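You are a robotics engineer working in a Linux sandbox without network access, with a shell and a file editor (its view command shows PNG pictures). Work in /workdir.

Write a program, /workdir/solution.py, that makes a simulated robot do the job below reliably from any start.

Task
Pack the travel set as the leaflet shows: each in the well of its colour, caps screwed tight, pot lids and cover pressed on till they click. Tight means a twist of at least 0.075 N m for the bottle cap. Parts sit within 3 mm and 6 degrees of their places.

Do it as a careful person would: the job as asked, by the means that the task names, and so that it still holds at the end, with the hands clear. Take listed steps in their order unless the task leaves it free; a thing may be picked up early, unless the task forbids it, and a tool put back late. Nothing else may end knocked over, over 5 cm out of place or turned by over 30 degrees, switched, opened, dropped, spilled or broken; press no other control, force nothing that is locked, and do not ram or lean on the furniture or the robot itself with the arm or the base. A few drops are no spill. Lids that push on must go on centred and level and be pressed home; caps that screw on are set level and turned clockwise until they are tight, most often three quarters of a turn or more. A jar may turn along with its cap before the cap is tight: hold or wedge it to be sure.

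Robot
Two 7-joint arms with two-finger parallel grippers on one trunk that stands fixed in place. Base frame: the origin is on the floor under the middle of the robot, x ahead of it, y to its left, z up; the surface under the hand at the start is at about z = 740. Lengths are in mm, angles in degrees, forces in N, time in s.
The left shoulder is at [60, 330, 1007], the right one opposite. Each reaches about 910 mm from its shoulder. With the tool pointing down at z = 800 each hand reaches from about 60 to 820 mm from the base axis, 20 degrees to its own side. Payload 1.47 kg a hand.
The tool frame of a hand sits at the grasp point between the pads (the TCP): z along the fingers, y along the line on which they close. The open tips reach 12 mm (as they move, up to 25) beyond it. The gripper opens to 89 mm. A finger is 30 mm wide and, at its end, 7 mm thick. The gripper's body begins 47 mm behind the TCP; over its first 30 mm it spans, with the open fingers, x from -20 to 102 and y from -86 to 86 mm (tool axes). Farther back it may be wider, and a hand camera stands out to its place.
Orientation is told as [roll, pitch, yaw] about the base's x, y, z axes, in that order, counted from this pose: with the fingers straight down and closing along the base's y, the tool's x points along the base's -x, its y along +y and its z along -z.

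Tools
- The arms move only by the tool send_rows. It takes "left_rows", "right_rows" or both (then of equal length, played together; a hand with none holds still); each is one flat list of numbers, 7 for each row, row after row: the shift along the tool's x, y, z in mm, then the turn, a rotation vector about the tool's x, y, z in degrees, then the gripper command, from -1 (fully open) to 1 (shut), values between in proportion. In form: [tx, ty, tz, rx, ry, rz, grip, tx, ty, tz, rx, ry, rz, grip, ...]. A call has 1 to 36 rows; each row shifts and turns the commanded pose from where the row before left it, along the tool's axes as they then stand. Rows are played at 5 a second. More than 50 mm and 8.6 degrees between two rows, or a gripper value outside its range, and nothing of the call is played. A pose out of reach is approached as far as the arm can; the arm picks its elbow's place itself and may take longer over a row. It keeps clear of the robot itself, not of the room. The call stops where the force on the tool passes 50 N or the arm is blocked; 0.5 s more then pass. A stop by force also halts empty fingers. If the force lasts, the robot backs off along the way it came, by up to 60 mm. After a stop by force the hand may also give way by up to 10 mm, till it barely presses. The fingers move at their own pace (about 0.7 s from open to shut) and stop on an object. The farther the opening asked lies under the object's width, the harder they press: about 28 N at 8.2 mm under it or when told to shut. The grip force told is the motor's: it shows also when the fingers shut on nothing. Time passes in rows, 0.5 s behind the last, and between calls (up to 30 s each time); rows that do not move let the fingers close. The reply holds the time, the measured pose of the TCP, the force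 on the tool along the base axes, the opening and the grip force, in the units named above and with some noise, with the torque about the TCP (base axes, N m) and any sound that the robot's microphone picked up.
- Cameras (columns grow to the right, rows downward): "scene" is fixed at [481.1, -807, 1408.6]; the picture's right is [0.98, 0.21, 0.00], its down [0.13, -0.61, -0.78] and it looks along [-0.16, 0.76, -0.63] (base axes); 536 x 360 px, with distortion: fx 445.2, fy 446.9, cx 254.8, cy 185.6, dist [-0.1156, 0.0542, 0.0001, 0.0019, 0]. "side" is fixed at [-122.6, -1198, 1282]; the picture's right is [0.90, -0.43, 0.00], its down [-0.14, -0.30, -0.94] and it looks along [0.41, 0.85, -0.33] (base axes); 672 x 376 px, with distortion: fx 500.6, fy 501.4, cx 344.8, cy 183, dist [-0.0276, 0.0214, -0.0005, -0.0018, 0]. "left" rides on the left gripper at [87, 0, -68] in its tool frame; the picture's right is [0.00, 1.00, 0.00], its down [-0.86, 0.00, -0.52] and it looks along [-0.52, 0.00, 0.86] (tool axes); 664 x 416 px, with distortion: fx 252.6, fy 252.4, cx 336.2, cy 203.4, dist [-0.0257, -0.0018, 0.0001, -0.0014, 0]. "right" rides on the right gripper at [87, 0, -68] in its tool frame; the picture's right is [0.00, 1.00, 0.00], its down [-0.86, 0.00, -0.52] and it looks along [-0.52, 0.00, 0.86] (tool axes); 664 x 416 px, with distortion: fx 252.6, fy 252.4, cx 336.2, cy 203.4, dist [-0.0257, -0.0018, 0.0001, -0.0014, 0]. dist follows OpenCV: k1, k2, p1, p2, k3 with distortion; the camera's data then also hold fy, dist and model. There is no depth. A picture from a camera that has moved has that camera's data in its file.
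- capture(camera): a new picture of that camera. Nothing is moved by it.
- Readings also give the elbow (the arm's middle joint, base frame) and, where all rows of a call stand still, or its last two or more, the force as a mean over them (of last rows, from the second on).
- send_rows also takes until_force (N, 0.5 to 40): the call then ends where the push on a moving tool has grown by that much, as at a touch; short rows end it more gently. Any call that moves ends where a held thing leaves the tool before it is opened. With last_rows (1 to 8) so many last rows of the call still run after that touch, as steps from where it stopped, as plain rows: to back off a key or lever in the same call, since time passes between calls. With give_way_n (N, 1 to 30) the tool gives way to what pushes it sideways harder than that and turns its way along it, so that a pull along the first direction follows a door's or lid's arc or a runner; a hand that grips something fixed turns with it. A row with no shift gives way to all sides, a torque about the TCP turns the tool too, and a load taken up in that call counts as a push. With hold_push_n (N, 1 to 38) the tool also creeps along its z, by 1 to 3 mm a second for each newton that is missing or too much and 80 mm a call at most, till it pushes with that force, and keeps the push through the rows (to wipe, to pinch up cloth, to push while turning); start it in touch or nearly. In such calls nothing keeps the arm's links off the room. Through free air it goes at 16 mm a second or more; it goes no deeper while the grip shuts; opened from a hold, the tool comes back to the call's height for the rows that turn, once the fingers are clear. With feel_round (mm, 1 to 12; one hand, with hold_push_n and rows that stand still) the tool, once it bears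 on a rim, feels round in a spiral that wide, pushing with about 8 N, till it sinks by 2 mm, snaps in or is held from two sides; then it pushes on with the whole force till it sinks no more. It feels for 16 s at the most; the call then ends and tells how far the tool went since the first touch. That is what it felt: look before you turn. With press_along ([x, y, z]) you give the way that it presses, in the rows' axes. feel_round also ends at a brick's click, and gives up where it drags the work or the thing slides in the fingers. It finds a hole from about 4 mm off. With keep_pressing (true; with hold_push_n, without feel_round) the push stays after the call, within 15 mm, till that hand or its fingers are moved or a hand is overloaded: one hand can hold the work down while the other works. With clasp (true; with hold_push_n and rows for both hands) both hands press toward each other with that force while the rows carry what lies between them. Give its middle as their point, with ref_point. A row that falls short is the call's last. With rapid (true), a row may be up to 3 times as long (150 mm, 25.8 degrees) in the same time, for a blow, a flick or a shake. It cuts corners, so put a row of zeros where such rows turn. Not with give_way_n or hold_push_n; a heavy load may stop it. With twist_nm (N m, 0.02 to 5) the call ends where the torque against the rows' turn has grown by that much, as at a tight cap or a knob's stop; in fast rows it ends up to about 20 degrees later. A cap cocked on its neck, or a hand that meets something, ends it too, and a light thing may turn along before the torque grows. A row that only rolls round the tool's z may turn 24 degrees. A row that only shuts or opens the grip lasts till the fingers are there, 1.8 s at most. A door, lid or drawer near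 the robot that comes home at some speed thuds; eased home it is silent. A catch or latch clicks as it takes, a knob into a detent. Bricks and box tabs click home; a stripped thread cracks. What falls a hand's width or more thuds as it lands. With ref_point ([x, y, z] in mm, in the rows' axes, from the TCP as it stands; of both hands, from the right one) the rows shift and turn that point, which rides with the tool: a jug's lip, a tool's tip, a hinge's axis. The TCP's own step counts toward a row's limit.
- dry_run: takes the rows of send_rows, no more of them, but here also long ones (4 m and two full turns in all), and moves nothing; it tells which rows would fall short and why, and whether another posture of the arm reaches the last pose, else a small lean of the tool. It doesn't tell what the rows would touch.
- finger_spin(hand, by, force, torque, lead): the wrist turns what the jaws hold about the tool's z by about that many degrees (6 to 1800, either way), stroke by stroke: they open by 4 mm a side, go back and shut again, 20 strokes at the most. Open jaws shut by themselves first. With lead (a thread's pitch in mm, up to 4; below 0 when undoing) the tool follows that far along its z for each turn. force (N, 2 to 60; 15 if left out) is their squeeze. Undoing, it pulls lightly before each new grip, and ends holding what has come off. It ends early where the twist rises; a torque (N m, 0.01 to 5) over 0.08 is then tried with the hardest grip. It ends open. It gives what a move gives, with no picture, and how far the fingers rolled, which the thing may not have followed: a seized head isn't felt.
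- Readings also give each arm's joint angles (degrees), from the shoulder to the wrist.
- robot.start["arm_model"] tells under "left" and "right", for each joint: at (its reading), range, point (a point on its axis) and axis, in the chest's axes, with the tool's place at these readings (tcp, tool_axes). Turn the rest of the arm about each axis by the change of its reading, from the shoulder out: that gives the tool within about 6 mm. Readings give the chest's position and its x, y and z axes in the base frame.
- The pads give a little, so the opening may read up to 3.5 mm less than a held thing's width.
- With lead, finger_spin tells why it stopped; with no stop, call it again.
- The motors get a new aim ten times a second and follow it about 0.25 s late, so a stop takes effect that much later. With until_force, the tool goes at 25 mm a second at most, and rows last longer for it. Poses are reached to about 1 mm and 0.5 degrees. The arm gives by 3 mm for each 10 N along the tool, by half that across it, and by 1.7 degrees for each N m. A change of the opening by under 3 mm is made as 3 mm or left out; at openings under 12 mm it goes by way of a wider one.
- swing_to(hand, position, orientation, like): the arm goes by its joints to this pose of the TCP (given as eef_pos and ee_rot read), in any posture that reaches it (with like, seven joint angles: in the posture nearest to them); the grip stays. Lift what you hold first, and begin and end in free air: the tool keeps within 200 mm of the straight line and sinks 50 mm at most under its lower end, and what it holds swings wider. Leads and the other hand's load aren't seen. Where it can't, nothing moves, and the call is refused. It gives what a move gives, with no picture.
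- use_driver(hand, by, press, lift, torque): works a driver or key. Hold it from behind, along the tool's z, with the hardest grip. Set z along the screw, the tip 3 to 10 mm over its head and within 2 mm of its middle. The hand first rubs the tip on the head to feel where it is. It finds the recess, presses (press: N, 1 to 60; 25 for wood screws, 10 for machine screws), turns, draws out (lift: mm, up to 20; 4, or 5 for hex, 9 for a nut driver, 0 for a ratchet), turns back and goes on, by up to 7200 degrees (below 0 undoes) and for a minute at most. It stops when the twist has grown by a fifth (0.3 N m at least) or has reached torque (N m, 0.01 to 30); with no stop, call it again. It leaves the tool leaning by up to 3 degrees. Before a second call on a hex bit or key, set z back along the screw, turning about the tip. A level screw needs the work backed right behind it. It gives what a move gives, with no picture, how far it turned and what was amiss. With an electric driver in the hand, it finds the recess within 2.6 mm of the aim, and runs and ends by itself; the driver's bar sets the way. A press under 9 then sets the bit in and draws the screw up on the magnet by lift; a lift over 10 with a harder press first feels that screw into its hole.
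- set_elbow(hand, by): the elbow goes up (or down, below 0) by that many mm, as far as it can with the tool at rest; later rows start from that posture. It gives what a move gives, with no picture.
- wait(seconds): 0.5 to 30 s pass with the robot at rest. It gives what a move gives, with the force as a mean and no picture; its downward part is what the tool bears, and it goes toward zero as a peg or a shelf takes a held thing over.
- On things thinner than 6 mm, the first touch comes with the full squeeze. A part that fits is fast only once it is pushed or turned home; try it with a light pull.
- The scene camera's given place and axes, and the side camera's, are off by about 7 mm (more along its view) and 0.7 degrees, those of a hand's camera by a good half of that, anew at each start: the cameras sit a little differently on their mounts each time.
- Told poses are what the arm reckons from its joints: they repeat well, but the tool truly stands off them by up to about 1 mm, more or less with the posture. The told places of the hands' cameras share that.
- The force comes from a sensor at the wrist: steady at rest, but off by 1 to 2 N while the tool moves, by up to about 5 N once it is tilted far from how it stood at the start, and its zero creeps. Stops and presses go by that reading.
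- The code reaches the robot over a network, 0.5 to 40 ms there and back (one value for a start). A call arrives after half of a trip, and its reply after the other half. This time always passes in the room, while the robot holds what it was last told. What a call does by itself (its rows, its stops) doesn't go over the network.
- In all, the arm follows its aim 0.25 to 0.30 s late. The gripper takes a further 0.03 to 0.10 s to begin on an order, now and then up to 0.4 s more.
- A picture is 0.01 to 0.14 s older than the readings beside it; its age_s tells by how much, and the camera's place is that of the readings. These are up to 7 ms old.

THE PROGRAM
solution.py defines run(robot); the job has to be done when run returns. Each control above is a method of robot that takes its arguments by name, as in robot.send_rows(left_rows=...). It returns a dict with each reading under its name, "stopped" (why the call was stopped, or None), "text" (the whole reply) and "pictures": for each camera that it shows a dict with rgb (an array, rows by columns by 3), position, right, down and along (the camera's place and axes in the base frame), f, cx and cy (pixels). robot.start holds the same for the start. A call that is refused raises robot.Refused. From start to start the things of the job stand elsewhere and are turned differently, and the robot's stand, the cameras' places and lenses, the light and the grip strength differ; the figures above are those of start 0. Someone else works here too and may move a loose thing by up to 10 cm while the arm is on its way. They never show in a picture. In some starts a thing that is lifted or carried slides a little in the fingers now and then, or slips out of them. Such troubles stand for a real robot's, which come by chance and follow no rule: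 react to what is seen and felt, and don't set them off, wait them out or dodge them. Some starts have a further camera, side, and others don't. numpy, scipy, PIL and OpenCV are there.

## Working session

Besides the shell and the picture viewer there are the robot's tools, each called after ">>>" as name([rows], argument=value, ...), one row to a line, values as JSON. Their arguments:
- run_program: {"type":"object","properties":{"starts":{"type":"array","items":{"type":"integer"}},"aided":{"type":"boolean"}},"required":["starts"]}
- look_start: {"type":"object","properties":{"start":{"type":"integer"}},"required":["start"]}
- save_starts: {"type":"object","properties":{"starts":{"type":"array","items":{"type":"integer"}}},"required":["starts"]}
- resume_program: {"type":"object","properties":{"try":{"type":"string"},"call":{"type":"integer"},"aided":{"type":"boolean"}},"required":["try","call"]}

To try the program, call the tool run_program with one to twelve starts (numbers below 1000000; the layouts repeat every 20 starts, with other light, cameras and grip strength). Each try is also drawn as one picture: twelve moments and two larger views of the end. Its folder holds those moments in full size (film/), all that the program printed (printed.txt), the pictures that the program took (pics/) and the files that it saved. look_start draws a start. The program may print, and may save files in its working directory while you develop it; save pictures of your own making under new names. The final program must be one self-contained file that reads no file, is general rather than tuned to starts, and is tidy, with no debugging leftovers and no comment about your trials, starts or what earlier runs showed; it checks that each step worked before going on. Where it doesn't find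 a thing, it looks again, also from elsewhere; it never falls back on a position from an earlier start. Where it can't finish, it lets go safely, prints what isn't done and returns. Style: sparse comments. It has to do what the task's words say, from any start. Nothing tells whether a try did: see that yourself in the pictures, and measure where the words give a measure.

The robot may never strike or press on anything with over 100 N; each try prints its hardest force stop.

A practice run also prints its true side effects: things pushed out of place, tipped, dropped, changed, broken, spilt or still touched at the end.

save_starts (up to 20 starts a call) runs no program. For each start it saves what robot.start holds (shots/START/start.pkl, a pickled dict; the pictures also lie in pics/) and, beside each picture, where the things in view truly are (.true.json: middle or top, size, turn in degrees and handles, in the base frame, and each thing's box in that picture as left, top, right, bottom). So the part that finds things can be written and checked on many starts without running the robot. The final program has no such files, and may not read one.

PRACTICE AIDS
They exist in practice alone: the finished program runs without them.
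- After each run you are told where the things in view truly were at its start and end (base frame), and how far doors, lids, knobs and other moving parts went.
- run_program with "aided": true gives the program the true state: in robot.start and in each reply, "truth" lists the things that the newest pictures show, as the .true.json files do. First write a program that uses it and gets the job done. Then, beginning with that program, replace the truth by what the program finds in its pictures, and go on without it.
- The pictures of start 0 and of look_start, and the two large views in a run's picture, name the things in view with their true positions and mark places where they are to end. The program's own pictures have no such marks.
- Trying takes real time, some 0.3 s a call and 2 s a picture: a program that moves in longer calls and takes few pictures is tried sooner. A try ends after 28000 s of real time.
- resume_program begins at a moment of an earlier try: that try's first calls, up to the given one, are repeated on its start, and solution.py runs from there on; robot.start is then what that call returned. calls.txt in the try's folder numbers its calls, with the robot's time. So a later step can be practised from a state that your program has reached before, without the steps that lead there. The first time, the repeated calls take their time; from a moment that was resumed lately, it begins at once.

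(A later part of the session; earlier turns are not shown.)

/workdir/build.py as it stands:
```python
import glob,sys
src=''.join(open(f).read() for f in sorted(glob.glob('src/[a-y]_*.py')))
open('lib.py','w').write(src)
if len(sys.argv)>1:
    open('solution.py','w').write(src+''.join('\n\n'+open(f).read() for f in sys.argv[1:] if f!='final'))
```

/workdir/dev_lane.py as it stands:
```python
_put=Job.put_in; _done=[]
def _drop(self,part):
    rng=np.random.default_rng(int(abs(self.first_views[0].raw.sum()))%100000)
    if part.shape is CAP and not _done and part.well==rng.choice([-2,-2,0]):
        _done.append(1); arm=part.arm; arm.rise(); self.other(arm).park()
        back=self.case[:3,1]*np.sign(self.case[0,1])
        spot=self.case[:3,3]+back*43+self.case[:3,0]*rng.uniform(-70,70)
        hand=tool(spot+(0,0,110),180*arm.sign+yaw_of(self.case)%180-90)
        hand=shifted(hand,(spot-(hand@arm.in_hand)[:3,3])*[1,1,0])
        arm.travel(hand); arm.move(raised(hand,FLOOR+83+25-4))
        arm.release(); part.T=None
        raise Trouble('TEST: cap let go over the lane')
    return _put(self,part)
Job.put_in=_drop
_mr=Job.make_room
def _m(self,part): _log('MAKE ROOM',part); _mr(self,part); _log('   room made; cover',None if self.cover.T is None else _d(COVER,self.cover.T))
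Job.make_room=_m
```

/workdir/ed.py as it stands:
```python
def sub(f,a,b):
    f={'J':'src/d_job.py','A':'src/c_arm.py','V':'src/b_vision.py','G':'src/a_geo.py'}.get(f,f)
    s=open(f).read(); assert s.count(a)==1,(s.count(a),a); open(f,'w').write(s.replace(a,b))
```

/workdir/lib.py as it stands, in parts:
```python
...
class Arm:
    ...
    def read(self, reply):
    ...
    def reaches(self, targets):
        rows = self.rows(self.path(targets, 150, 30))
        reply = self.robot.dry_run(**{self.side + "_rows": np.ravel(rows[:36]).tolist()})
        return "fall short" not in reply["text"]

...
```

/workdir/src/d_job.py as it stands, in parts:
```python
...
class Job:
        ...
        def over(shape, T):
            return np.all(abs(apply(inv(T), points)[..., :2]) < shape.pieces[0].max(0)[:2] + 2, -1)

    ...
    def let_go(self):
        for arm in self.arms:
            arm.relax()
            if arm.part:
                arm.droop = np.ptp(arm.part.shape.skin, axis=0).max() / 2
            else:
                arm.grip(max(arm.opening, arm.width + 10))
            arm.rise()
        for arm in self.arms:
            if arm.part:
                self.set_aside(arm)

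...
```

>>> resume_program(try="058_start125", call=779)

```text
start 125: the program ran to its end; ended at 1161 s after 6 calls; force stops 0; side effects: ts cover is still touched; picture: runs/060_start125/film.png
truly, at the start (base frame, mm): travel case middle [453.0, -115.0, 758.0], turned -90.0 degrees; travel bottle middle [358.0, -329.0, 774.0], turned 98.0 degrees; cream pot middle [342.0, 97.0, 757.0], turned -135.0 degrees; travel bottle middle [377.0, -179.0, 780.0], turned -139.0 degrees; cream pot middle [477.0, -367.0, 757.0], turned 154.0 degrees; travel bottle middle [373.0, -115.0, 780.0], turned -90.0 degrees; bottle cap middle [369.0, 19.0, 754.0], turned -35.0 degrees; pot lid middle [301.0, -155.0, 752.0], turned 151.0 degrees; bottle cap middle [284.0, -245.0, 754.0], turned -117.0 degrees; pot lid middle [310.0, -55.0, 752.0], turned -90.0 degrees; bottle cap middle [381.0, -43.0, 754.0], turned -61.0 degrees; case cover middle [565.0, -161.0, 775.0], turned -83.0 degrees; black work board middle [428.0, -115.0, 743.0], turned -90.0 degrees; travel leaflet middle [749.0, -176.0, 873.0], turned -86.0 degrees
truly, at the end (base frame, mm): travel case middle [453.0, -113.0, 758.0], turned -92.0 degrees; travel bottle middle [455.0, -27.0, 786.0], turned 86.0 degrees; cream pot middle [454.0, -71.0, 769.0], turned 178.0 degrees; travel bottle middle [453.0, -113.0, 786.0], turned -94.0 degrees; cream pot middle [451.0, -156.0, 769.0], turned -117.0 degrees; travel bottle middle [451.0, -199.0, 786.0], turned -94.0 degrees; bottle cap middle [455.0, -27.0, 817.0], turned -36.0 degrees; pot lid middle [454.0, -71.0, 786.0], turned -150.0 degrees; bottle cap middle [453.0, -113.0, 817.0], turned -135.0 degrees; pot lid middle [451.0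, -156.0, 786.0], turned -46.0 degrees; bottle cap middle [451.0, -199.0, 817.0], turned -11.0 degrees; case cover middle [454.0, -105.0, 909.0], turned 88.0 degrees; black work board middle [429.0, -115.0, 743.0], turned -90.0 degrees; yellow t-shirt middle [382.0, -602.0, 763.0], its own corners (two of the hem, then the upper outer ends) [[293.0, -622.0, 742.0], [363.0, -681.0, 755.0], [438.0, -690.0, 751.0], [347.0, -501.0, 741.0]], the middle of its top edge [489.0, -635.0, 754.0], 24% lying open; travel leaflet middle [749.0, -176.0, 873.0], turned -86.0 degrees; folded white t-shirt middle [618.0, -614.0, 770.0], turned -89.0 degrees
up left hand would fall short: row 1 (row 1: joint 1 at its end (1 is at the shoulder); short by 86.0 mm and 0.0 degrees; another posture of the arm reaches the last pose)
same every row is in reach
case left hand would fall short: row 1 (row 1: joint 1 at its end (1 is at the shoulder); short by 10.0 mm and 0.0 degrees; another posture of the arm reaches the last pose)
front every row is in reach
left every row is in reach
rise ok
```

```bash
cd /workdir && python - <<'E'
def rep(f,a,b):
    s=open(f).read(); assert s.count(a)==1,(f,a,s.count(a)); open(f,'w').write(s.replace(a,b))
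rep('src/d_job.py','''                arm.droop = np.ptp(arm.part.shape.skin, axis=0).max() / 2
''','''                usual, arm.droop = arm.droop, np.ptp(arm.part.shape.skin, axis=0).max() / 2
                if not arm.reaches([arm.over(arm.aim)]):
                    arm.droop = usual
''')
E
rm -rf bak/src_061 && cp -r src bak/src_061 && python build.py dev.py dev_lane.py && diff -r bak/src_055 src | grep -c '^[<>]'
```

```text
66
```

>>> run_program(starts=[125,111,113,115,117,119], aided=true)

```text
start 125: the program ran to its end; ended at 1000 s after 679 calls; force stops 0; side effects: none; picture: runs/061_start125/film.png
truly, at the start (base frame, mm): travel case middle [453.0, -115.0, 758.0], turned -90.0 degrees; travel bottle middle [358.0, -329.0, 774.0], turned 98.0 degrees; cream pot middle [342.0, 97.0, 757.0], turned -135.0 degrees; travel bottle middle [377.0, -179.0, 780.0], turned -139.0 degrees; cream pot middle [477.0, -367.0, 757.0], turned 154.0 degrees; travel bottle middle [373.0, -115.0, 780.0], turned -90.0 degrees; bottle cap middle [369.0, 19.0, 754.0], turned -35.0 degrees; pot lid middle [301.0, -155.0, 752.0], turned 151.0 degrees; bottle cap middle [284.0, -245.0, 754.0], turned -117.0 degrees; pot lid middle [310.0, -55.0, 752.0], turned -90.0 degrees; bottle cap middle [381.0, -43.0, 754.0], turned -61.0 degrees; case cover middle [565.0, -161.0, 775.0], turned -83.0 degrees; black work board middle [428.0, -115.0, 743.0], turned -90.0 degrees; travel leaflet middle [749.0, -176.0, 873.0], turned -86.0 degrees
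truly, at the end (base frame, mm): travel case middle [449.0, -118.0, 758.0], turned -91.0 degrees; travel bottle middle [451.0, -32.0, 786.0], turned 87.0 degrees; cream pot middle [449.0, -75.0, 769.0], turned -167.0 degrees; travel bottle middle [449.0, -118.0, 786.0], turned -93.0 degrees; cream pot middle [447.0, -161.0, 769.0], turned -118.0 degrees; travel bottle middle [447.0, -204.0, 786.0], turned -94.0 degrees; bottle cap middle [451.0, -32.0, 817.0], turned 12.0 degrees; pot lid middle [449.0, -75.0, 786.0], turned -151.0 degrees; bottle cap middle [449.0, -118.0, 817.0], turned -4.0 degrees; pot lid middle [447.0, -161.0, 786.0], turned -46.0 degrees; bottle cap middle [447.0, -204.0, 817.0], turned -119.0 degrees; case cover middle [449.0, -118.0, 792.0], turned 89.0 degrees; yellow t-shirt middle [382.0, -602.0, 763.0], its own corners (two of the hem, then the upper outer ends) [[293.0, -622.0, 742.0], [363.0, -681.0, 755.0], [438.0, -690.0, 751.0], [347.0, -501.0, 741.0]], the middle of its top edge [489.0, -635.0, 754.0], 24% lying open; folded white t-shirt middle [618.0, -614.0, 770.0], turned -89.0 degrees; folded teal t-shirt middle [625.0, -608.0, 750.0], turned -91.0 degrees
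TEST: cap let go over the lane
no hand can get there
The set is packed.

start 111: the program ran to its end; ended at 1067 s after 721 calls; force stops 0; side effects: none; picture: runs/061_start111/film.png
truly, at the start (base frame, mm): travel case middle [403.0, -121.0, 758.0], turned -89.0 degrees; travel bottle middle [415.0, -342.0, 774.0], turned -42.0 degrees; cream pot middle [264.0, 90.0, 757.0], turned 128.0 degrees; travel bottle middle [332.0, -143.0, 780.0], turned -96.0 degrees; cream pot middle [300.0, -335.0, 757.0], turned 95.0 degrees; travel bottle middle [428.0, -269.0, 780.0], turned -106.0 degrees; bottle cap middle [241.0, -6.0, 754.0], turned -14.0 degrees; pot lid middle [406.0, 109.0, 746.0], turned -1.0 degrees; bottle cap middle [258.0, -212.0, 754.0], turned 32.0 degrees; pot lid middle [403.0, 32.0, 751.0], turned -83.0 degrees; bottle cap middle [322.0, -3.0, 754.0], turned -107.0 degrees; case cover middle [490.0, -120.0, 786.0], turned -89.0 degrees; travel leaflet middle [669.0, -35.0, 873.0], turned -87.0 degrees; black work board middle [378.0, -121.0, 743.0], turned -89.0 degrees
truly, at the end (base frame, mm): travel case middle [405.0, -112.0, 758.0], turned -92.0 degrees; travel bottle middle [409.0, -26.0, 786.0], turned 86.0 degrees; cream pot middle [406.0, -68.0, 769.0], turned 80.0 degrees; travel bottle middle [405.0, -112.0, 786.0], turned -94.0 degrees; cream pot middle [403.0, -155.0, 769.0], turned 136.0 degrees; travel bottle middle [402.0, -198.0, 786.0], turned -94.0 degrees; bottle cap middle [409.0, -26.0, 817.0], turned 58.0 degrees; pot lid middle [406.0, -68.0, 786.0], turned -63.0 degrees; bottle cap middle [405.0, -112.0, 817.0], turned 19.0 degrees; pot lid middle [403.0, -155.0, 786.0], turned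 -38.0 degrees; bottle cap middle [402.0, -198.0, 817.0], turned -61.0 degrees; case cover middle [405.0, -112.0, 792.0], turned -92.0 degrees; yellow t-shirt middle [332.0, -602.0, 763.0], its own corners (two of the hem, then the upper outer ends) [[243.0, -622.0, 742.0], [313.0, -681.0, 755.0], [388.0, -690.0, 751.0], [297.0, -501.0, 741.0]], the middle of its top edge [439.0, -635.0, 754.0], 24% lying open; folded white t-shirt middle [568.0, -614.0, 770.0], turned -89.0 degrees; folded teal t-shirt middle [575.0, -608.0, 750.0], turned -91.0 degrees
TEST: cap let go over the lane
no hand can get there
The set is packed.

start 113: the program ran to its end; ended at 1084 s after 717 calls; force stops 0; side effects: none; picture: runs/061_start113/film.png
truly, at the start (base frame, mm): travel case middle [447.0, -9.0, 758.0], turned -90.0 degrees; travel bottle middle [345.0, -249.0, 774.0], turned -141.0 degrees; cream pot middle [331.0, 199.0, 757.0], turned -168.0 degrees; travel bottle middle [366.0, 50.0, 780.0], turned -90.0 degrees; cream pot middle [416.0, -171.0, 761.0], turned -162.0 degrees; travel bottle middle [371.0, -35.0, 780.0], turned -14.0 degrees; bottle cap middle [272.0, 48.0, 753.0], turned 84.0 degrees; pot lid middle [329.0, 108.0, 752.0], turned -102.0 degrees; bottle cap middle [272.0, -116.0, 753.0], turned -42.0 degrees; pot lid middle [451.0, 191.0, 746.0], turned -121.0 degrees; bottle cap middle [304.0, -70.0, 754.0], turned -90.0 degrees; case cover middle [534.0, -9.0, 786.0], turned -90.0 degrees; black work board middle [422.0, -10.0, 743.0], turned -90.0 degrees; travel leaflet middle [725.0, -131.0, 873.0], turned -103.0 degrees; yellow t-shirt middle [382.0, -502.0, 763.0], its own corners (two of the hem, then the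 upper outer ends) [[293.0, -522.0, 742.0], [363.0, -581.0, 755.0], [437.0, -590.0, 751.0], [347.0, -401.0, 741.0]], the middle of its top edge [489.0, -535.0, 754.0], 24% lying open
truly, at the end (base frame, mm): travel case middle [447.0, -10.0, 758.0], turned -90.0 degrees; travel bottle middle [447.0, 76.0, 786.0], turned -92.0 degrees; cream pot middle [446.0, 33.0, 769.0], turned 134.0 degrees; travel bottle middle [447.0, -10.0, 786.0], turned -93.0 degrees; cream pot middle [446.0, -52.0, 769.0], turned -170.0 degrees; travel bottle middle [446.0, -96.0, 786.0], turned -93.0 degrees; bottle cap middle [447.0, 76.0, 817.0], turned -3.0 degrees; pot lid middle [446.0, 33.0, 786.0], turned -131.0 degrees; bottle cap middle [447.0, -10.0, 817.0], turned -131.0 degrees; pot lid middle [446.0, -52.0, 786.0], turned 165.0 degrees; bottle cap middle [446.0, -96.0, 817.0], turned -43.0 degrees; case cover middle [447.0, -10.0, 792.0], turned -90.0 degrees; yellow t-shirt middle [382.0, -502.0, 763.0], its own corners (two of the hem, then the upper outer ends) [[293.0, -522.0, 742.0], [363.0, -581.0, 755.0], [437.0, -590.0, 751.0], [347.0, -401.0, 741.0]], the middle of its top edge [489.0, -535.0, 754.0], 24% lying open; folded white t-shirt middle [618.0, -514.0, 770.0], turned -89.0 degrees; folded teal t-shirt middle [624.0, -508.0, 750.0], turned -91.0 degrees
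TEST: cap let go over the lane
no hand can get there
The set is packed.

start 115: the program ran to its end; ended at 1017 s after 705 calls; force stops 0; side effects: none; picture: runs/061_start115/film.png
truly, at the start (base frame, mm): travel case middle [413.0, -126.0, 758.0], turned -93.0 degrees; travel bottle middle [271.0, -290.0, 774.0], turned -8.0 degrees; cream pot middle [408.0, 88.0, 757.0], turned -163.0 degrees; travel bottle middle [337.0, -61.0, 780.0], turned -93.0 degrees; cream pot middle [448.0, -300.0, 757.0], turned -128.0 degrees; travel bottle middle [333.0, -121.0, 780.0], turned -93.0 degrees; bottle cap middle [239.0, -99.0, 753.0], turned -172.0 degrees; pot lid middle [350.0, -9.0, 752.0], turned -52.0 degrees; bottle cap middle [245.0, -162.0, 754.0], turned 162.0 degrees; pot lid middle [264.0, -43.0, 752.0], turned 48.0 degrees; bottle cap middle [255.0, 84.0, 748.0], turned 90.0 degrees; case cover middle [500.0, -131.0, 786.0], turned -93.0 degrees; folded white t-shirt middle [568.0, -614.0, 770.0], turned -89.0 degrees; yellow t-shirt middle [332.0, -602.0, 763.0], its own corners (two of the hem, then the upper outer ends) [[243.0, -622.0, 742.0], [313.0, -681.0, 755.0], [387.0, -690.0, 751.0], [297.0, -501.0, 741.0]], the middle of its top edge [439.0, -635.0, 754.0], 24% lying open; folded teal t-shirt middle [574.0, -609.0, 750.0], turned -91.0 degrees; black work board middle [388.0, -124.0, 743.0], turned -93.0 degrees
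truly, at the end (base frame, mm): travel case middle [419.0, -126.0, 758.0], turned -96.0 degrees; travel bottle middle [427.0, -40.0, 786.0], turned 82.0 degrees; cream pot middle [422.0, -83.0, 769.0], turned 130.0 degrees; travel bottle middle [419.0, -126.0, 786.0], turned -98.0 degrees; cream pot middle [414.0, -168.0, 769.0], turned -104.0 degrees; travel bottle middle [410.0, -211.0, 786.0], turned -98.0 degrees; bottle cap middle [427.0, -40.0, 817.0], turned 106.0 degrees; pot lid middle [422.0, -83.0, 786.0], turned -88.0 degrees; bottle cap middle [419.0, -126.0, 817.0], turned 146.0 degrees; pot lid middle [414.0, -168.0, 786.0], turned 73.0 degrees; bottle cap middle [410.0, -211.0, 817.0], turned 46.0 degrees; case cover middle [419.0, -125.0, 793.0], turned -95.0 degrees; yellow t-shirt middle [332.0, -602.0, 763.0], its own corners (two of the hem, then the upper outer ends) [[243.0, -622.0, 742.0], [313.0, -681.0, 755.0], [387.0, -690.0, 751.0], [297.0, -501.0, 741.0]], the middle of its top edge [439.0, -635.0, 754.0], 24% lying open; folded white t-shirt middle [568.0, -614.0, 770.0], turned -89.0 degrees; folded teal t-shirt middle [574.0, -609.0, 750.0], turned -91.0 degrees
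TEST: cap let go over the lane
no hand can get there
The set is packed.

start 117: the program ran to its end; ended at 1051 s after 715 calls; force stops 0; side effects: none; picture: runs/061_start117/film.png
truly, at the start (base frame, mm): travel case middle [403.0, -115.0, 758.0], turned -90.0 degrees; travel bottle middle [274.0, -347.0, 774.0], turned 146.0 degrees; cream pot middle [366.0, 50.0, 761.0], turned 124.0 degrees; travel bottle middle [323.0, -55.0, 780.0], turned -90.0 degrees; cream pot middle [355.0, -326.0, 757.0], turned -138.0 degrees; travel bottle middle [323.0, -115.0, 780.0], turned -90.0 degrees; bottle cap middle [450.0, 42.0, 753.0], turned -175.0 degrees; pot lid middle [260.0, -115.0, 752.0], turned -90.0 degrees; bottle cap middle [248.0, -193.0, 754.0], turned -113.0 degrees; pot lid middle [274.0, 82.0, 746.0], turned -65.0 degrees; bottle cap middle [228.0, -54.0, 753.0], turned -110.0 degrees; case cover middle [490.0, -115.0, 786.0], turned -90.0 degrees; black work board middle [378.0, -115.0, 743.0], turned -90.0 degrees; travel leaflet middle [707.0, -59.0, 873.0], turned -109.0 degrees
truly, at the end (base frame, mm): travel case middle [394.0, -113.0, 758.0], turned -90.0 degrees; travel bottle middle [394.0, -28.0, 786.0], turned -91.0 degrees; cream pot middle [394.0, -71.0, 769.0], turned 80.0 degrees; travel bottle middle [394.0, -113.0, 786.0], turned -92.0 degrees; cream pot middle [394.0, -156.0, 769.0], turned -108.0 degrees; travel bottle middle [394.0, -199.0, 786.0], turned -92.0 degrees; bottle cap middle [394.0, -28.0, 817.0], turned -166.0 degrees; pot lid middle [394.0, -71.0, 786.0], turned -45.0 degrees; bottle cap middle [394.0, -113.0, 817.0], turned -125.0 degrees; pot lid middle [394.0, -156.0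, 786.0], turned -110.0 degrees; bottle cap middle [394.0, -199.0, 817.0], turned -10.0 degrees; case cover middle [394.0, -113.0, 792.0], turned -90.0 degrees; yellow t-shirt middle [332.0, -602.0, 763.0], its own corners (two of the hem, then the upper outer ends) [[243.0, -622.0, 742.0], [313.0, -681.0, 755.0], [388.0, -690.0, 751.0], [297.0, -501.0, 741.0]], the middle of its top edge [439.0, -635.0, 754.0], 24% lying open; folded white t-shirt middle [568.0, -614.0, 770.0], turned -89.0 degrees; folded teal t-shirt middle [575.0, -608.0, 750.0], turned -91.0 degrees
TEST: cap let go over the lane
no hand can get there
The set is packed.

start 119: the program ran to its end; ended at 1395 s after 954 calls; force stops 0; side effects: none; picture: runs/061_start119/film.png
truly, at the start (base frame, mm): travel case middle [453.0, -115.0, 758.0], turned -90.0 degrees; travel bottle middle [358.0, -352.0, 774.0], turned 174.0 degrees; cream pot middle [302.0, -320.0, 757.0], turned -96.0 degrees; travel bottle middle [373.0, -55.0, 780.0], turned -90.0 degrees; cream pot middle [422.0, -351.0, 757.0], turned 22.0 degrees; travel bottle middle [386.0, -128.0, 780.0], turned 5.0 degrees; bottle cap middle [374.0, 102.0, 748.0], turned 73.0 degrees; pot lid middle [310.0, -115.0, 752.0], turned -90.0 degrees; bottle cap middle [284.0, 12.0, 754.0], turned 67.0 degrees; pot lid middle [310.0, -55.0, 752.0], turned -90.0 degrees; bottle cap middle [348.0, 27.0, 754.0], turned 68.0 degrees; case cover middle [540.0, -115.0, 786.0], turned -90.0 degrees; travel leaflet middle [737.0, -181.0, 873.0], turned -103.0 degrees; black work board middle [428.0, -115.0, 743.0], turned -90.0 degrees; folded white t-shirt middle [618.0, -614.0, 770.0], turned -89.0 degrees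; folded teal t-shirt middle [625.0, -608.0, 750.0], turned -91.0 degrees
truly, at the end (base frame, mm): travel case middle [462.0, -109.0, 758.0], turned -87.0 degrees; travel bottle middle [457.0, -24.0, 786.0], turned -89.0 degrees; cream pot middle [459.0, -67.0, 769.0], turned -5.0 degrees; travel bottle middle [462.0, -109.0, 786.0], turned -89.0 degrees; cream pot middle [464.0, -152.0, 769.0], turned 118.0 degrees; travel bottle middle [467.0, -195.0, 786.0], turned 91.0 degrees; bottle cap middle [457.0, -24.0, 817.0], turned 70.0 degrees; pot lid middle [459.0, -67.0, 786.0], turned -42.0 degrees; bottle cap middle [462.0, -109.0, 817.0], turned 37.0 degrees; pot lid middle [464.0, -152.0, 786.0], turned -41.0 degrees; bottle cap middle [467.0, -195.0, 817.0], turned 58.0 degrees; case cover middle [462.0, -109.0, 792.0], turned -87.0 degrees; yellow t-shirt middle [382.0, -602.0, 763.0], its own corners (two of the hem, then the upper outer ends) [[293.0, -622.0, 742.0], [363.0, -681.0, 755.0], [438.0, -690.0, 751.0], [347.0, -501.0, 741.0]], the middle of its top edge [489.0, -635.0, 754.0], 24% lying open; folded white t-shirt middle [618.0, -614.0, 770.0], turned -89.0 degrees; folded teal t-shirt middle [625.0, -608.0, 750.0], turned -91.0 degrees
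TEST: cap let go over the lane
the pink cap wasn't found
no hand can get there
the left arm can't reach its place
the fingers met something at the blue cap
The set is packed.
```

```bash
cd /workdir && grep -E "TROUBLE|MAKE ROOM|room made|found pink cap|TRUE new bottle cap|take (blue|cover)" runs/061_start119/log.txt | cut -c1-135 | head -24; python build.py final && cp solution.py bak/final_062.py && rm -rf bak/src_062 && cp -r src bak/src_062 && python -m pyflakes solution.py 2>&1 | head -3; awk 'length>120' solution.py | wc -l; grep -n -E "open\(|TEST|_log|pickle|truth" solution.py | wc -l; wc -l solution.py
```

```text
[44 52s]    found pink cap stage 0 [374.7 101.8 748.5] y0.0 t0.0 true [374.0, 102.0, 748.0] t0
[76 112s]    take blue bottle right w30.0 yaw -180 pitch -0 j7 6.0 [ 0.8  0.  22.2]
[131 188s] TROUBLE TEST: cap let go over the lane
[140 200s]    TRUE new bottle cap [495.0, -181.0, 754.0] tilt 180
[155 214s]    found pink cap stage 0 [ 495.6 -180.5  756.9] y-158.0 t175.2 true [495.0, -181.0, 754.0] t180
[171 236s]    found pink cap stage 0 None 
[171 236s] TROUBLE the pink cap wasn't found
[201 278s]    found pink cap stage 0 [ 495.  -180.8  754.5] y150.6 t180.0 true [495.0, -181.0, 754.0] t180
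[217 307s]    found pink cap stage 0 [ 495.4 -181.2  754.5] y-64.4 t180.0 true [495.0, -181.0, 754.0] t180
[217 307s] TROUBLE no hand can get there
[241 340s]    found pink cap stage 0 [ 495.  -180.4  758.5] y88.1 t90.0 true [495.0, -181.0, 754.0] t180
[241 340s] MAKE ROOM pink cap
[266 374s]    take cover right w58.1 yaw -89 pitch 0 j7 -40.0 [-0.5  0.  27.2]
[294 418s]    room made; cover [470.4 188.4 779.1] y-90.2 t0.0
[310 442s]    found pink cap stage 0 [ 495.2 -181.1  754.5] y-118.9 t180.0 true [495.0, -181.0, 754.0] t180
[332 484s]    TRUE new bottle cap [539.0, -94.0, 754.0] tilt 180
[344 497s]    found pink cap stage 0 [539.8 -93.7 754.5] y-63.2 t180.0 true [539.0, -94.0, 754.0] t180
[366 545s]    TRUE new bottle cap [535.0, -175.0, 758.0] tilt 87
[378 558s]    found pink cap stage 0 [ 535.  -174.9  758.5] y-177.3 t90.0 true [535.0, -175.0, 758.0] t87
[412 609s]    found pink cap stage 0 [538.8 -93.9 758.5] y177.4 t90.0 true [538.0, -94.0, 758.0] t88
[443 663s]    TRUE new bottle cap [369.0, -84.0, 754.0] tilt 0
[455 676s]    found pink cap stage 0 [369.5 -84.1 754.5] y0.0 t0.0 true [369.0, -84.0, 754.0] t0
[536 801s]    take blue cap left w24.8 yaw 120 pitch 0 j7 45.0 [-0.3 -0.  20.9]
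[553 821s] TROUBLE the left arm can't reach its place
python3.13: No module named pyflakes
0
0
1844 solution.py
```

>>> run_program(starts=[130,131,132,133,134,135,136,137,138,139])

```text
start 130: the program ran to its end; ended at 895 s after 599 calls; force stops 0; side effects: none; picture: runs/062_start130/film.png
truly, at the start (base frame, mm): travel case middle [507.0, -50.0, 758.0], turned -87.0 degrees; travel bottle middle [414.0, -286.0, 774.0], turned 162.0 degrees; cream pot middle [523.0, 121.0, 757.0], turned -50.0 degrees; travel bottle middle [594.0, -257.0, 774.0], turned -120.0 degrees; cream pot middle [422.0, -114.0, 763.0], turned -129.0 degrees; travel bottle middle [380.0, -51.0, 780.0], turned 126.0 degrees; bottle cap middle [327.0, 132.0, 748.0], turned 158.0 degrees; pot lid middle [420.0, 49.0, 752.0], turned -166.0 degrees; bottle cap middle [367.0, -188.0, 754.0], turned 97.0 degrees; pot lid middle [334.0, 26.0, 752.0], turned 97.0 degrees; bottle cap middle [335.0, -142.0, 752.0], turned -115.0 degrees; case cover middle [594.0, -46.0, 786.0], turned -87.0 degrees; black work board middle [482.0, -52.0, 743.0], turned -87.0 degrees; yellow t-shirt middle [432.0, -552.0, 763.0], its own corners (two of the hem, then the upper outer ends) [[343.0, -572.0, 742.0], [413.0, -631.0, 755.0], [488.0, -640.0, 751.0], [397.0, -451.0, 741.0]], the middle of its top edge [539.0, -585.0, 754.0], 24% lying open; folded white t-shirt middle [668.0, -564.0, 770.0], turned -89.0 degrees; folded teal t-shirt middle [674.0, -558.0, 750.0], turned -91.0 degrees
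truly, at the end (base frame, mm): travel case middle [515.0, -54.0, 758.0], turned -89.0 degrees; travel bottle middle [513.0, 32.0, 786.0], turned -91.0 degrees; cream pot middle [514.0, -11.0, 769.0], turned 132.0 degrees; travel bottle middle [515.0, -54.0, 786.0], turned -91.0 degrees; cream pot middle [516.0, -96.0, 769.0], turned -157.0 degrees; travel bottle middle [517.0, -140.0, 786.0], turned 89.0 degrees; bottle cap middle [513.0, 32.0, 817.0], turned 96.0 degrees; pot lid middle [514.0, -11.0, 786.0], turned -120.0 degrees; bottle cap middle [515.0, -54.0, 817.0], turned 162.0 degrees; pot lid middle [516.0, -96.0, 787.0], turned 52.0 degrees; bottle cap middle [517.0, -140.0, 817.0], turned -83.0 degrees; case cover middle [515.0, -54.0, 792.0], turned -89.0 degrees; yellow t-shirt middle [432.0, -552.0, 763.0], its own corners (two of the hem, then the upper outer ends) [[343.0, -572.0, 742.0], [413.0, -631.0, 755.0], [488.0, -640.0, 751.0], [397.0, -451.0, 741.0]], the middle of its top edge [539.0, -585.0, 754.0], 24% lying open; folded white t-shirt middle [668.0, -564.0, 770.0], turned -89.0 degrees
the purple pot slid in the fingers
The set is packed.

start 131: the program ran to its end; ended at 1086 s after 719 calls; force stops 0; side effects: none; picture: runs/062_start131/film.png
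truly, at the start (base frame, mm): travel case middle [403.0, -121.0, 758.0], turned -89.0 degrees; travel bottle middle [415.0, -342.0, 774.0], turned -42.0 degrees; cream pot middle [264.0, 90.0, 757.0], turned 128.0 degrees; travel bottle middle [332.0, -143.0, 780.0], turned -96.0 degrees; cream pot middle [300.0, -335.0, 757.0], turned 95.0 degrees; travel bottle middle [428.0, -269.0, 780.0], turned -106.0 degrees; bottle cap middle [241.0, -6.0, 754.0], turned -14.0 degrees; pot lid middle [406.0, 109.0, 746.0], turned -1.0 degrees; bottle cap middle [258.0, -212.0, 754.0], turned 32.0 degrees; pot lid middle [403.0, 32.0, 751.0], turned -83.0 degrees; bottle cap middle [322.0, -3.0, 754.0], turned -107.0 degrees; case cover middle [490.0, -120.0, 786.0], turned -89.0 degrees; travel leaflet middle [669.0, -35.0, 873.0], turned -87.0 degrees; black work board middle [378.0, -121.0, 743.0], turned -89.0 degrees
truly, at the end (base frame, mm): travel case middle [400.0, -114.0, 758.0], turned -93.0 degrees; travel bottle middle [405.0, -28.0, 786.0], turned 85.0 degrees; cream pot middle [402.0, -71.0, 769.0], turned 82.0 degrees; travel bottle middle [400.0, -114.0, 786.0], turned -95.0 degrees; cream pot middle [397.0, -157.0, 769.0], turned -154.0 degrees; travel bottle middle [396.0, -200.0, 786.0], turned -95.0 degrees; bottle cap middle [405.0, -28.0, 817.0], turned 14.0 degrees; pot lid middle [402.0, -71.0, 786.0], turned -65.0 degrees; bottle cap middle [400.0, -114.0, 817.0], turned -122.0 degrees; pot lid middle [397.0, -157.0, 786.0], turned -42.0 degrees; bottle cap middle [396.0, -200.0, 817.0], turned -135.0 degrees; case cover middle [400.0, -114.0, 792.0], turned -93.0 degrees; yellow t-shirt middle [332.0, -602.0, 763.0], its own corners (two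 of the hem, then the upper outer ends) [[243.0, -622.0, 742.0], [313.0, -681.0, 755.0], [388.0, -690.0, 751.0], [297.0, -501.0, 741.0]], the middle of its top edge [439.0, -635.0, 754.0], 24% lying open; folded white t-shirt middle [568.0, -614.0, 770.0], turned -89.0 degrees
the blue cap slipped out of the fingers
the purple pot slipped out of the fingers
The set is packed.

start 132: the program ran to its end; ended at 912 s after 595 calls; force stops 0; side effects: none; picture: runs/062_start132/film.png
truly, at the start (base frame, mm): travel case middle [435.0, -115.0, 758.0], turned -91.0 degrees; travel bottle middle [340.0, -248.0, 780.0], turned 1.0 degrees; cream pot middle [298.0, 99.0, 757.0], turned -157.0 degrees; travel bottle middle [356.0, -54.0, 780.0], turned -91.0 degrees; cream pot middle [416.0, -276.0, 761.0], turned -32.0 degrees; travel bottle middle [490.0, -348.0, 774.0], turned -89.0 degrees; bottle cap middle [468.0, 43.0, 752.0], turned 127.0 degrees; pot lid middle [292.0, -112.0, 752.0], turned -91.0 degrees; bottle cap middle [287.0, -361.0, 748.0], turned 23.0 degrees; pot lid middle [347.0, 11.0, 752.0], turned -97.0 degrees; bottle cap middle [442.0, 122.0, 748.0], turned -33.0 degrees; case cover middle [534.0, -73.0, 775.0], turned 91.0 degrees; black work board middle [410.0, -115.0, 743.0], turned -91.0 degrees; travel leaflet middle [724.0, -207.0, 873.0], turned -91.0 degrees
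truly, at the end (base frame, mm): travel case middle [435.0, -108.0, 758.0], turned -91.0 degrees; travel bottle middle [437.0, -22.0, 786.0], turned 87.0 degrees; cream pot middle [436.0, -66.0, 769.0], turned 154.0 degrees; travel bottle middle [435.0, -108.0, 786.0], turned -93.0 degrees; cream pot middle [434.0, -151.0, 769.0], turned 42.0 degrees; travel bottle middle [433.0, -194.0, 786.0], turned -94.0 degrees; bottle cap middle [437.0, -22.0, 817.0], turned 34.0 degrees; pot lid middle [436.0, -66.0, 786.0], turned -47.0 degrees; bottle cap middle [435.0, -108.0, 817.0], turned 131.0 degrees; pot lid middle [434.0, -151.0, 786.0], turned -53.0 degrees; bottle cap middle [433.0, -194.0, 817.0], turned -97.0 degrees; case cover middle [435.0, -108.0, 792.0], turned 89.0 degrees; yellow t-shirt middle [382.0, -602.0, 763.0], its own corners (two of the hem, then the upper outer ends) [[293.0, -622.0, 742.0], [363.0, -681.0, 755.0], [438.0, -690.0, 751.0], [347.0, -501.0, 741.0]], the middle of its top edge [489.0, -635.0, 754.0], 24% lying open; folded white t-shirt middle [618.0, -614.0, 770.0], turned -89.0 degrees; folded teal t-shirt middle [625.0, -608.0, 750.0], turned -91.0 degrees
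The set is packed.

start 133: the program ran to its end; ended at 906 s after 617 calls; force stops 0; side effects: none; picture: runs/062_start133/film.png
truly, at the start (base frame, mm): travel case middle [447.0, -9.0, 758.0], turned -90.0 degrees; travel bottle middle [345.0, -249.0, 774.0], turned -141.0 degrees; cream pot middle [331.0, 199.0, 757.0], turned -168.0 degrees; travel bottle middle [366.0, 50.0, 780.0], turned -90.0 degrees; cream pot middle [416.0, -171.0, 761.0], turned -162.0 degrees; travel bottle middle [371.0, -35.0, 780.0], turned -14.0 degrees; bottle cap middle [272.0, 48.0, 753.0], turned 84.0 degrees; pot lid middle [329.0, 108.0, 752.0], turned -102.0 degrees; bottle cap middle [272.0, -116.0, 753.0], turned -42.0 degrees; pot lid middle [451.0, 191.0, 746.0], turned -121.0 degrees; bottle cap middle [304.0, -70.0, 754.0], turned -90.0 degrees; case cover middle [534.0, -9.0, 786.0], turned -90.0 degrees; black work board middle [422.0, -10.0, 743.0], turned -90.0 degrees; travel leaflet middle [725.0, -131.0, 873.0], turned -103.0 degrees
truly, at the end (base frame, mm): travel case middle [444.0, -11.0, 758.0], turned -92.0 degrees; travel bottle middle [447.0, 75.0, 786.0], turned -94.0 degrees; cream pot middle [444.0, 32.0, 769.0], turned 131.0 degrees; travel bottle middle [444.0, -11.0, 786.0], turned -94.0 degrees; cream pot middle [442.0, -53.0, 769.0], turned -103.0 degrees; travel bottle middle [441.0, -97.0, 786.0], turned -94.0 degrees; bottle cap middle [447.0, 75.0, 817.0], turned -52.0 degrees; pot lid middle [444.0, 32.0, 786.0], turned -134.0 degrees; bottle cap middle [444.0, -11.0, 817.0], turned -159.0 degrees; pot lid middle [442.0, -53.0, 786.0], turned 148.0 degrees; bottle cap middle [441.0, -97.0, 817.0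], turned -45.0 degrees; case cover middle [444.0, -11.0, 792.0], turned -92.0 degrees; yellow t-shirt middle [382.0, -502.0, 763.0], its own corners (two of the hem, then the upper outer ends) [[293.0, -522.0, 742.0], [363.0, -581.0, 755.0], [437.0, -590.0, 751.0], [347.0, -401.0, 741.0]], the middle of its top edge [489.0, -535.0, 754.0], 24% lying open; folded white t-shirt middle [618.0, -514.0, 770.0], turned -89.0 degrees; folded teal t-shirt middle [624.0, -508.0, 750.0], turned -91.0 degrees
the fingers missed the pink cap
The set is packed.

start 134: the program ran to its end; ended at 962 s after 659 calls; force stops 0; side effects: none; picture: runs/062_start134/film.png
truly, at the start (base frame, mm): travel case middle [453.0, -115.0, 758.0], turned -90.0 degrees; travel bottle middle [377.0, -90.0, 780.0], turned 7.0 degrees; cream pot middle [302.0, -114.0, 763.0], turned 51.0 degrees; travel bottle middle [318.0, -181.0, 780.0], turned 178.0 degrees; cream pot middle [340.0, -237.0, 763.0], turned -180.0 degrees; travel bottle middle [339.0, -312.0, 774.0], turned 102.0 degrees; bottle cap middle [318.0, 41.0, 753.0], turned 47.0 degrees; pot lid middle [519.0, 42.0, 750.0], turned 66.0 degrees; bottle cap middle [278.0, -236.0, 753.0], turned 119.0 degrees; pot lid middle [474.0, 135.0, 746.0], turned 132.0 degrees; bottle cap middle [302.0, -57.0, 754.0], turned 129.0 degrees; case cover middle [540.0, -115.0, 786.0], turned -90.0 degrees; black work board middle [428.0, -115.0, 743.0], turned -90.0 degrees; yellow t-shirt middle [382.0, -602.0, 763.0], its own corners (two of the hem, then the upper outer ends) [[293.0, -622.0, 742.0], [363.0, -681.0, 755.0], [438.0, -690.0, 751.0], [347.0, -501.0, 741.0]], the middle of its top edge [489.0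, -635.0, 754.0], 24% lying open; travel leaflet middle [753.0, -68.0, 873.0], turned -95.0 degrees; folded white t-shirt middle [618.0, -614.0, 770.0], turned -89.0 degrees
truly, at the end (base frame, mm): travel case middle [459.0, -108.0, 758.0], turned -91.0 degrees; travel bottle middle [461.0, -22.0, 786.0], turned 86.0 degrees; cream pot middle [460.0, -66.0, 769.0], turned 96.0 degrees; travel bottle middle [459.0, -108.0, 786.0], turned -94.0 degrees; cream pot middle [458.0, -151.0, 769.0], turned -105.0 degrees; travel bottle middle [457.0, -194.0, 786.0], turned 87.0 degrees; bottle cap middle [461.0, -22.0, 817.0], turned 66.0 degrees; pot lid middle [460.0, -66.0, 786.0], turned 82.0 degrees; bottle cap middle [459.0, -108.0, 817.0], turned -45.0 degrees; pot lid middle [458.0, -151.0, 786.0], turned 71.0 degrees; bottle cap middle [457.0, -194.0, 817.0], turned 176.0 degrees; case cover middle [459.0, -108.0, 792.0], turned -91.0 degrees; yellow t-shirt middle [382.0, -602.0, 763.0], its own corners (two of the hem, then the upper outer ends) [[293.0, -622.0, 742.0], [363.0, -681.0, 755.0], [438.0, -690.0, 751.0], [347.0, -501.0, 741.0]], the middle of its top edge [489.0, -635.0, 754.0], 24% lying open; folded white t-shirt middle [618.0, -614.0, 770.0], turned -89.0 degrees; folded teal t-shirt middle [625.0, -608.0, 750.0], turned -91.0 degrees
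The set is packed.

start 135: the program ran to its end; ended at 822 s after 554 calls; force stops 0; side effects: none; picture: runs/062_start135/film.png
truly, at the start (base frame, mm): travel case middle [413.0, -126.0, 758.0], turned -93.0 degrees; travel bottle middle [271.0, -290.0, 774.0], turned -8.0 degrees; cream pot middle [408.0, 88.0, 757.0], turned -163.0 degrees; travel bottle middle [337.0, -61.0, 780.0], turned -93.0 degrees; cream pot middle [448.0, -300.0, 757.0], turned -128.0 degrees; travel bottle middle [334.0, -121.0, 780.0], turned -93.0 degrees; bottle cap middle [239.0, -99.0, 753.0], turned -172.0 degrees; pot lid middle [350.0, -9.0, 752.0], turned -52.0 degrees; bottle cap middle [245.0, -162.0, 754.0], turned 162.0 degrees; pot lid middle [264.0, -43.0, 752.0], turned 48.0 degrees; bottle cap middle [255.0, 84.0, 748.0], turned 90.0 degrees; case cover middle [500.0, -131.0, 786.0], turned -93.0 degrees; travel leaflet middle [686.0, -129.0, 873.0], turned -88.0 degrees; black work board middle [388.0, -124.0, 743.0], turned -93.0 degrees; folded white t-shirt middle [568.0, -614.0, 770.0], turned -89.0 degrees; yellow t-shirt middle [332.0, -602.0, 763.0], its own corners (two of the hem, then the upper outer ends) [[243.0, -622.0, 742.0], [313.0, -681.0, 755.0], [388.0, -690.0, 751.0], [297.0, -501.0, 741.0]], the middle of its top edge [439.0, -635.0, 754.0], 24% lying open
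truly, at the end (base frame, mm): travel case middle [412.0, -127.0, 758.0], turned -96.0 degrees; travel bottle middle [420.0, -41.0, 786.0], turned 82.0 degrees; cream pot middle [416.0, -84.0, 769.0], turned 147.0 degrees; travel bottle middle [412.0, -127.0, 786.0], turned -98.0 degrees; cream pot middle [407.0, -169.0, 769.0], turned 46.0 degrees; travel bottle middle [403.0, -212.0, 786.0], turned -98.0 degrees; bottle cap middle [420.0, -41.0, 817.0], turned -91.0 degrees; pot lid middle [416.0, -84.0, 786.0], turned -104.0 degrees; bottle cap middle [412.0, -127.0, 817.0], turned 145.0 degrees; pot lid middle [407.0, -169.0, 786.0], turned 72.0 degrees; bottle cap middle [403.0, -212.0, 817.0], turned 42.0 degrees; case cover middle [412.0, -127.0, 792.0], turned -96.0 degrees; yellow t-shirt middle [332.0, -602.0, 763.0], its own corners (two of the hem, then the upper outer ends) [[243.0, -622.0, 742.0], [313.0, -681.0, 755.0], [388.0, -690.0, 751.0], [297.0, -501.0, 741.0]], the middle of its top edge [439.0, -635.0, 754.0], 24% lying open; folded white t-shirt middle [568.0, -614.0, 770.0], turned -89.0 degrees; folded teal t-shirt middle [575.0, -608.0, 750.0], turned -91.0 degrees
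The set is packed.

start 136: the program ran to its end; ended at 792 s after 539 calls; force stops 0; side effects: none; picture: runs/062_start136/film.png
truly, at the start (base frame, mm): travel case middle [403.0, -65.0, 758.0], turned -90.0 degrees; travel bottle middle [411.0, -306.0, 774.0], turned 128.0 degrees; cream pot middle [442.0, 150.0, 757.0], turned 73.0 degrees; travel bottle middle [322.0, -184.0, 780.0], turned 62.0 degrees; cream pot middle [322.0, -306.0, 757.0], turned -120.0 degrees; travel bottle middle [331.0, -116.0, 780.0], turned 127.0 degrees; bottle cap middle [245.0, 50.0, 754.0], turned -31.0 degrees; pot lid middle [260.0, -65.0, 752.0], turned -90.0 degrees; bottle cap middle [247.0, -287.0, 748.0], turned 134.0 degrees; pot lid middle [264.0, 152.0, 746.0], turned -65.0 degrees; bottle cap middle [244.0, -183.0, 754.0], turned -119.0 degrees; case cover middle [490.0, -65.0, 786.0], turned -90.0 degrees; black work board middle [378.0, -65.0, 743.0], turned -90.0 degrees; travel leaflet middle [662.0, -72.0, 873.0], turned -93.0 degrees
truly, at the end (base frame, mm): travel case middle [403.0, -67.0, 758.0], turned -92.0 degrees; travel bottle middle [406.0, 19.0, 786.0], turned 86.0 degrees; cream pot middle [404.0, -25.0, 769.0], turned -3.0 degrees; travel bottle middle [403.0, -67.0, 786.0], turned 86.0 degrees; cream pot middle [401.0, -110.0, 769.0], turned -30.0 degrees; travel bottle middle [400.0, -153.0, 786.0], turned 86.0 degrees; bottle cap middle [406.0, 19.0, 817.0], turned -61.0 degrees; pot lid middle [404.0, -25.0, 786.0], turned -61.0 degrees; bottle cap middle [403.0, -67.0, 817.0], turned 119.0 degrees; pot lid middle [401.0, -110.0, 786.0], turned -112.0 degrees; bottle cap middle [400.0, -153.0, 817.0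], turned -137.0 degrees; case cover middle [403.0, -67.0, 792.0], turned -92.0 degrees; yellow t-shirt middle [332.0, -552.0, 763.0], its own corners (two of the hem, then the upper outer ends) [[243.0, -572.0, 742.0], [313.0, -631.0, 755.0], [388.0, -640.0, 751.0], [297.0, -451.0, 741.0]], the middle of its top edge [439.0, -585.0, 754.0], 24% lying open; folded white t-shirt middle [568.0, -564.0, 770.0], turned -89.0 degrees; folded teal t-shirt middle [574.0, -558.0, 750.0], turned -91.0 degrees
The set is packed.

start 137: the program ran to its end; ended at 866 s after 592 calls; force stops 0; side effects: none; picture: runs/062_start137/film.png
truly, at the start (base frame, mm): travel case middle [403.0, -115.0, 758.0], turned -90.0 degrees; travel bottle middle [274.0, -347.0, 774.0], turned 146.0 degrees; cream pot middle [366.0, 50.0, 761.0], turned 124.0 degrees; travel bottle middle [323.0, -55.0, 780.0], turned -90.0 degrees; cream pot middle [355.0, -326.0, 757.0], turned -138.0 degrees; travel bottle middle [323.0, -115.0, 780.0], turned -90.0 degrees; bottle cap middle [450.0, 42.0, 753.0], turned -175.0 degrees; pot lid middle [260.0, -115.0, 752.0], turned -90.0 degrees; bottle cap middle [248.0, -193.0, 754.0], turned -113.0 degrees; pot lid middle [274.0, 82.0, 746.0], turned -65.0 degrees; bottle cap middle [228.0, -54.0, 753.0], turned -110.0 degrees; case cover middle [490.0, -115.0, 786.0], turned -90.0 degrees; black work board middle [378.0, -115.0, 743.0], turned -90.0 degrees; travel leaflet middle [707.0, -59.0, 873.0], turned -109.0 degrees
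truly, at the end (base frame, mm): travel case middle [397.0, -118.0, 758.0], turned -91.0 degrees; travel bottle middle [399.0, -32.0, 786.0], turned -93.0 degrees; cream pot middle [397.0, -76.0, 769.0], turned 80.0 degrees; travel bottle middle [397.0, -118.0, 786.0], turned -93.0 degrees; cream pot middle [396.0, -161.0, 769.0], turned -47.0 degrees; travel bottle middle [395.0, -204.0, 786.0], turned -93.0 degrees; bottle cap middle [399.0, -32.0, 817.0], turned -147.0 degrees; pot lid middle [397.0, -76.0, 786.0], turned -46.0 degrees; bottle cap middle [397.0, -118.0, 817.0], turned -129.0 degrees; pot lid middle [396.0, -161.0, 786.0], turned -110.0 degrees; bottle cap middle [395.0, -204.0, 817.0], turned -5.0 degrees; case cover middle [397.0, -118.0, 792.0], turned -91.0 degrees; yellow t-shirt middle [332.0, -602.0, 763.0], its own corners (two of the hem, then the upper outer ends) [[243.0, -622.0, 742.0], [313.0, -681.0, 755.0], [388.0, -690.0, 751.0], [297.0, -501.0, 741.0]], the middle of its top edge [439.0, -635.0, 754.0], 24% lying open; folded white t-shirt middle [568.0, -614.0, 770.0], turned -89.0 degrees; folded teal t-shirt middle [575.0, -608.0, 750.0], turned -91.0 degrees
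The set is packed.

start 138: the program ran to its end; ended at 918 s after 605 calls; force stops 0; side effects: none; picture: runs/062_start138/film.png
truly, at the start (base frame, mm): travel case middle [403.0, 35.0, 758.0], turned -90.0 degrees; travel bottle middle [333.0, -198.0, 774.0], turned 90.0 degrees; cream pot middle [345.0, 235.0, 757.0], turned -89.0 degrees; travel bottle middle [323.0, 95.0, 780.0], turned -90.0 degrees; cream pot middle [314.0, -57.0, 763.0], turned -59.0 degrees; travel bottle middle [311.0, 20.0, 780.0], turned 118.0 degrees; bottle cap middle [254.0, 222.0, 748.0], turned -133.0 degrees; pot lid middle [246.0, 61.0, 752.0], turned -44.0 degrees; bottle cap middle [229.0, -121.0, 752.0], turned 168.0 degrees; pot lid middle [271.0, 152.0, 752.0], turned 66.0 degrees; bottle cap middle [258.0, -56.0, 754.0], turned -116.0 degrees; case cover middle [490.0, 35.0, 786.0], turned -90.0 degrees; black work board middle [378.0, 35.0, 743.0], turned -90.0 degrees; travel leaflet middle [676.0, 119.0, 873.0], turned -95.0 degrees
truly, at the end (base frame, mm): travel case middle [409.0, 38.0, 758.0], turned -89.0 degrees; travel bottle middle [407.0, 124.0, 786.0], turned 89.0 degrees; cream pot middle [408.0, 81.0, 769.0], turned -163.0 degrees; travel bottle middle [409.0, 38.0, 786.0], turned -91.0 degrees; cream pot middle [410.0, -5.0, 769.0], turned -26.0 degrees; travel bottle middle [411.0, -48.0, 786.0], turned 89.0 degrees; bottle cap middle [407.0, 124.0, 817.0], turned -164.0 degrees; pot lid middle [408.0, 81.0, 786.0], turned -73.0 degrees; bottle cap middle [409.0, 38.0, 817.0], turned -161.0 degrees; pot lid middle [410.0, -5.0, 786.0], turned 23.0 degrees; bottle cap middle [411.0, -48.0, 817.0], turned -50.0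 degrees; case cover middle [409.0, 38.0, 792.0], turned -89.0 degrees; yellow t-shirt middle [332.0, -452.0, 763.0], its own corners (two of the hem, then the upper outer ends) [[243.0, -472.0, 742.0], [313.0, -531.0, 755.0], [387.0, -540.0, 751.0], [297.0, -351.0, 741.0]], the middle of its top edge [439.0, -485.0, 754.0], 24% lying open; folded white t-shirt middle [568.0, -464.0, 770.0], turned -89.0 degrees; folded teal t-shirt middle [574.0, -459.0, 750.0], turned -91.0 degrees
the fingers missed the pink cap
The set is packed.

start 139: the program ran to its end; ended at 919 s after 623 calls; force stops 0; side effects: none; picture: runs/062_start139/film.png
truly, at the start (base frame, mm): travel case middle [453.0, -115.0, 758.0], turned -90.0 degrees; travel bottle middle [358.0, -352.0, 774.0], turned 174.0 degrees; cream pot middle [302.0, -320.0, 757.0], turned -96.0 degrees; travel bottle middle [373.0, -55.0, 780.0], turned -90.0 degrees; cream pot middle [422.0, -351.0, 757.0], turned 22.0 degrees; travel bottle middle [386.0, -128.0, 780.0], turned 5.0 degrees; bottle cap middle [374.0, 102.0, 748.0], turned 73.0 degrees; pot lid middle [310.0, -115.0, 752.0], turned -90.0 degrees; bottle cap middle [284.0, 12.0, 754.0], turned 67.0 degrees; pot lid middle [310.0, -55.0, 752.0], turned -90.0 degrees; bottle cap middle [348.0, 27.0, 754.0], turned 68.0 degrees; case cover middle [540.0, -115.0, 786.0], turned -90.0 degrees; black work board middle [428.0, -115.0, 743.0], turned -90.0 degrees; travel leaflet middle [737.0, -181.0, 873.0], turned -103.0 degrees
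truly, at the end (base frame, mm): travel case middle [459.0, -109.0, 758.0], turned -94.0 degrees; travel bottle middle [465.0, -24.0, 786.0], turned -96.0 degrees; cream pot middle [462.0, -67.0, 769.0], turned -10.0 degrees; travel bottle middle [459.0, -109.0, 786.0], turned -96.0 degrees; cream pot middle [456.0, -153.0, 769.0], turned 111.0 degrees; travel bottle middle [454.0, -195.0, 786.0], turned 84.0 degrees; bottle cap middle [465.0, -24.0, 817.0], turned 12.0 degrees; pot lid middle [462.0, -67.0, 786.0], turned -48.0 degrees; bottle cap middle [459.0, -109.0, 817.0], turned 36.0 degrees; pot lid middle [456.0, -153.0, 786.0], turned 39.0 degrees; bottle cap middle [454.0, -195.0, 817.0], turned 88.0 degrees; case cover middle [459.0, -109.0, 792.0], turned -94.0 degrees; yellow t-shirt middle [382.0, -602.0, 763.0], its own corners (two of the hem, then the upper outer ends) [[293.0, -622.0, 742.0], [363.0, -681.0, 755.0], [438.0, -690.0, 751.0], [347.0, -501.0, 741.0]], the middle of its top edge [489.0, -635.0, 754.0], 24% lying open; folded white t-shirt middle [618.0, -614.0, 770.0], turned -89.0 degrees; folded teal t-shirt middle [625.0, -608.0, 750.0], turned -91.0 degrees
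the pink bottle slipped out of the fingers
the green cap slipped out of the fingers
The set is packed.
```

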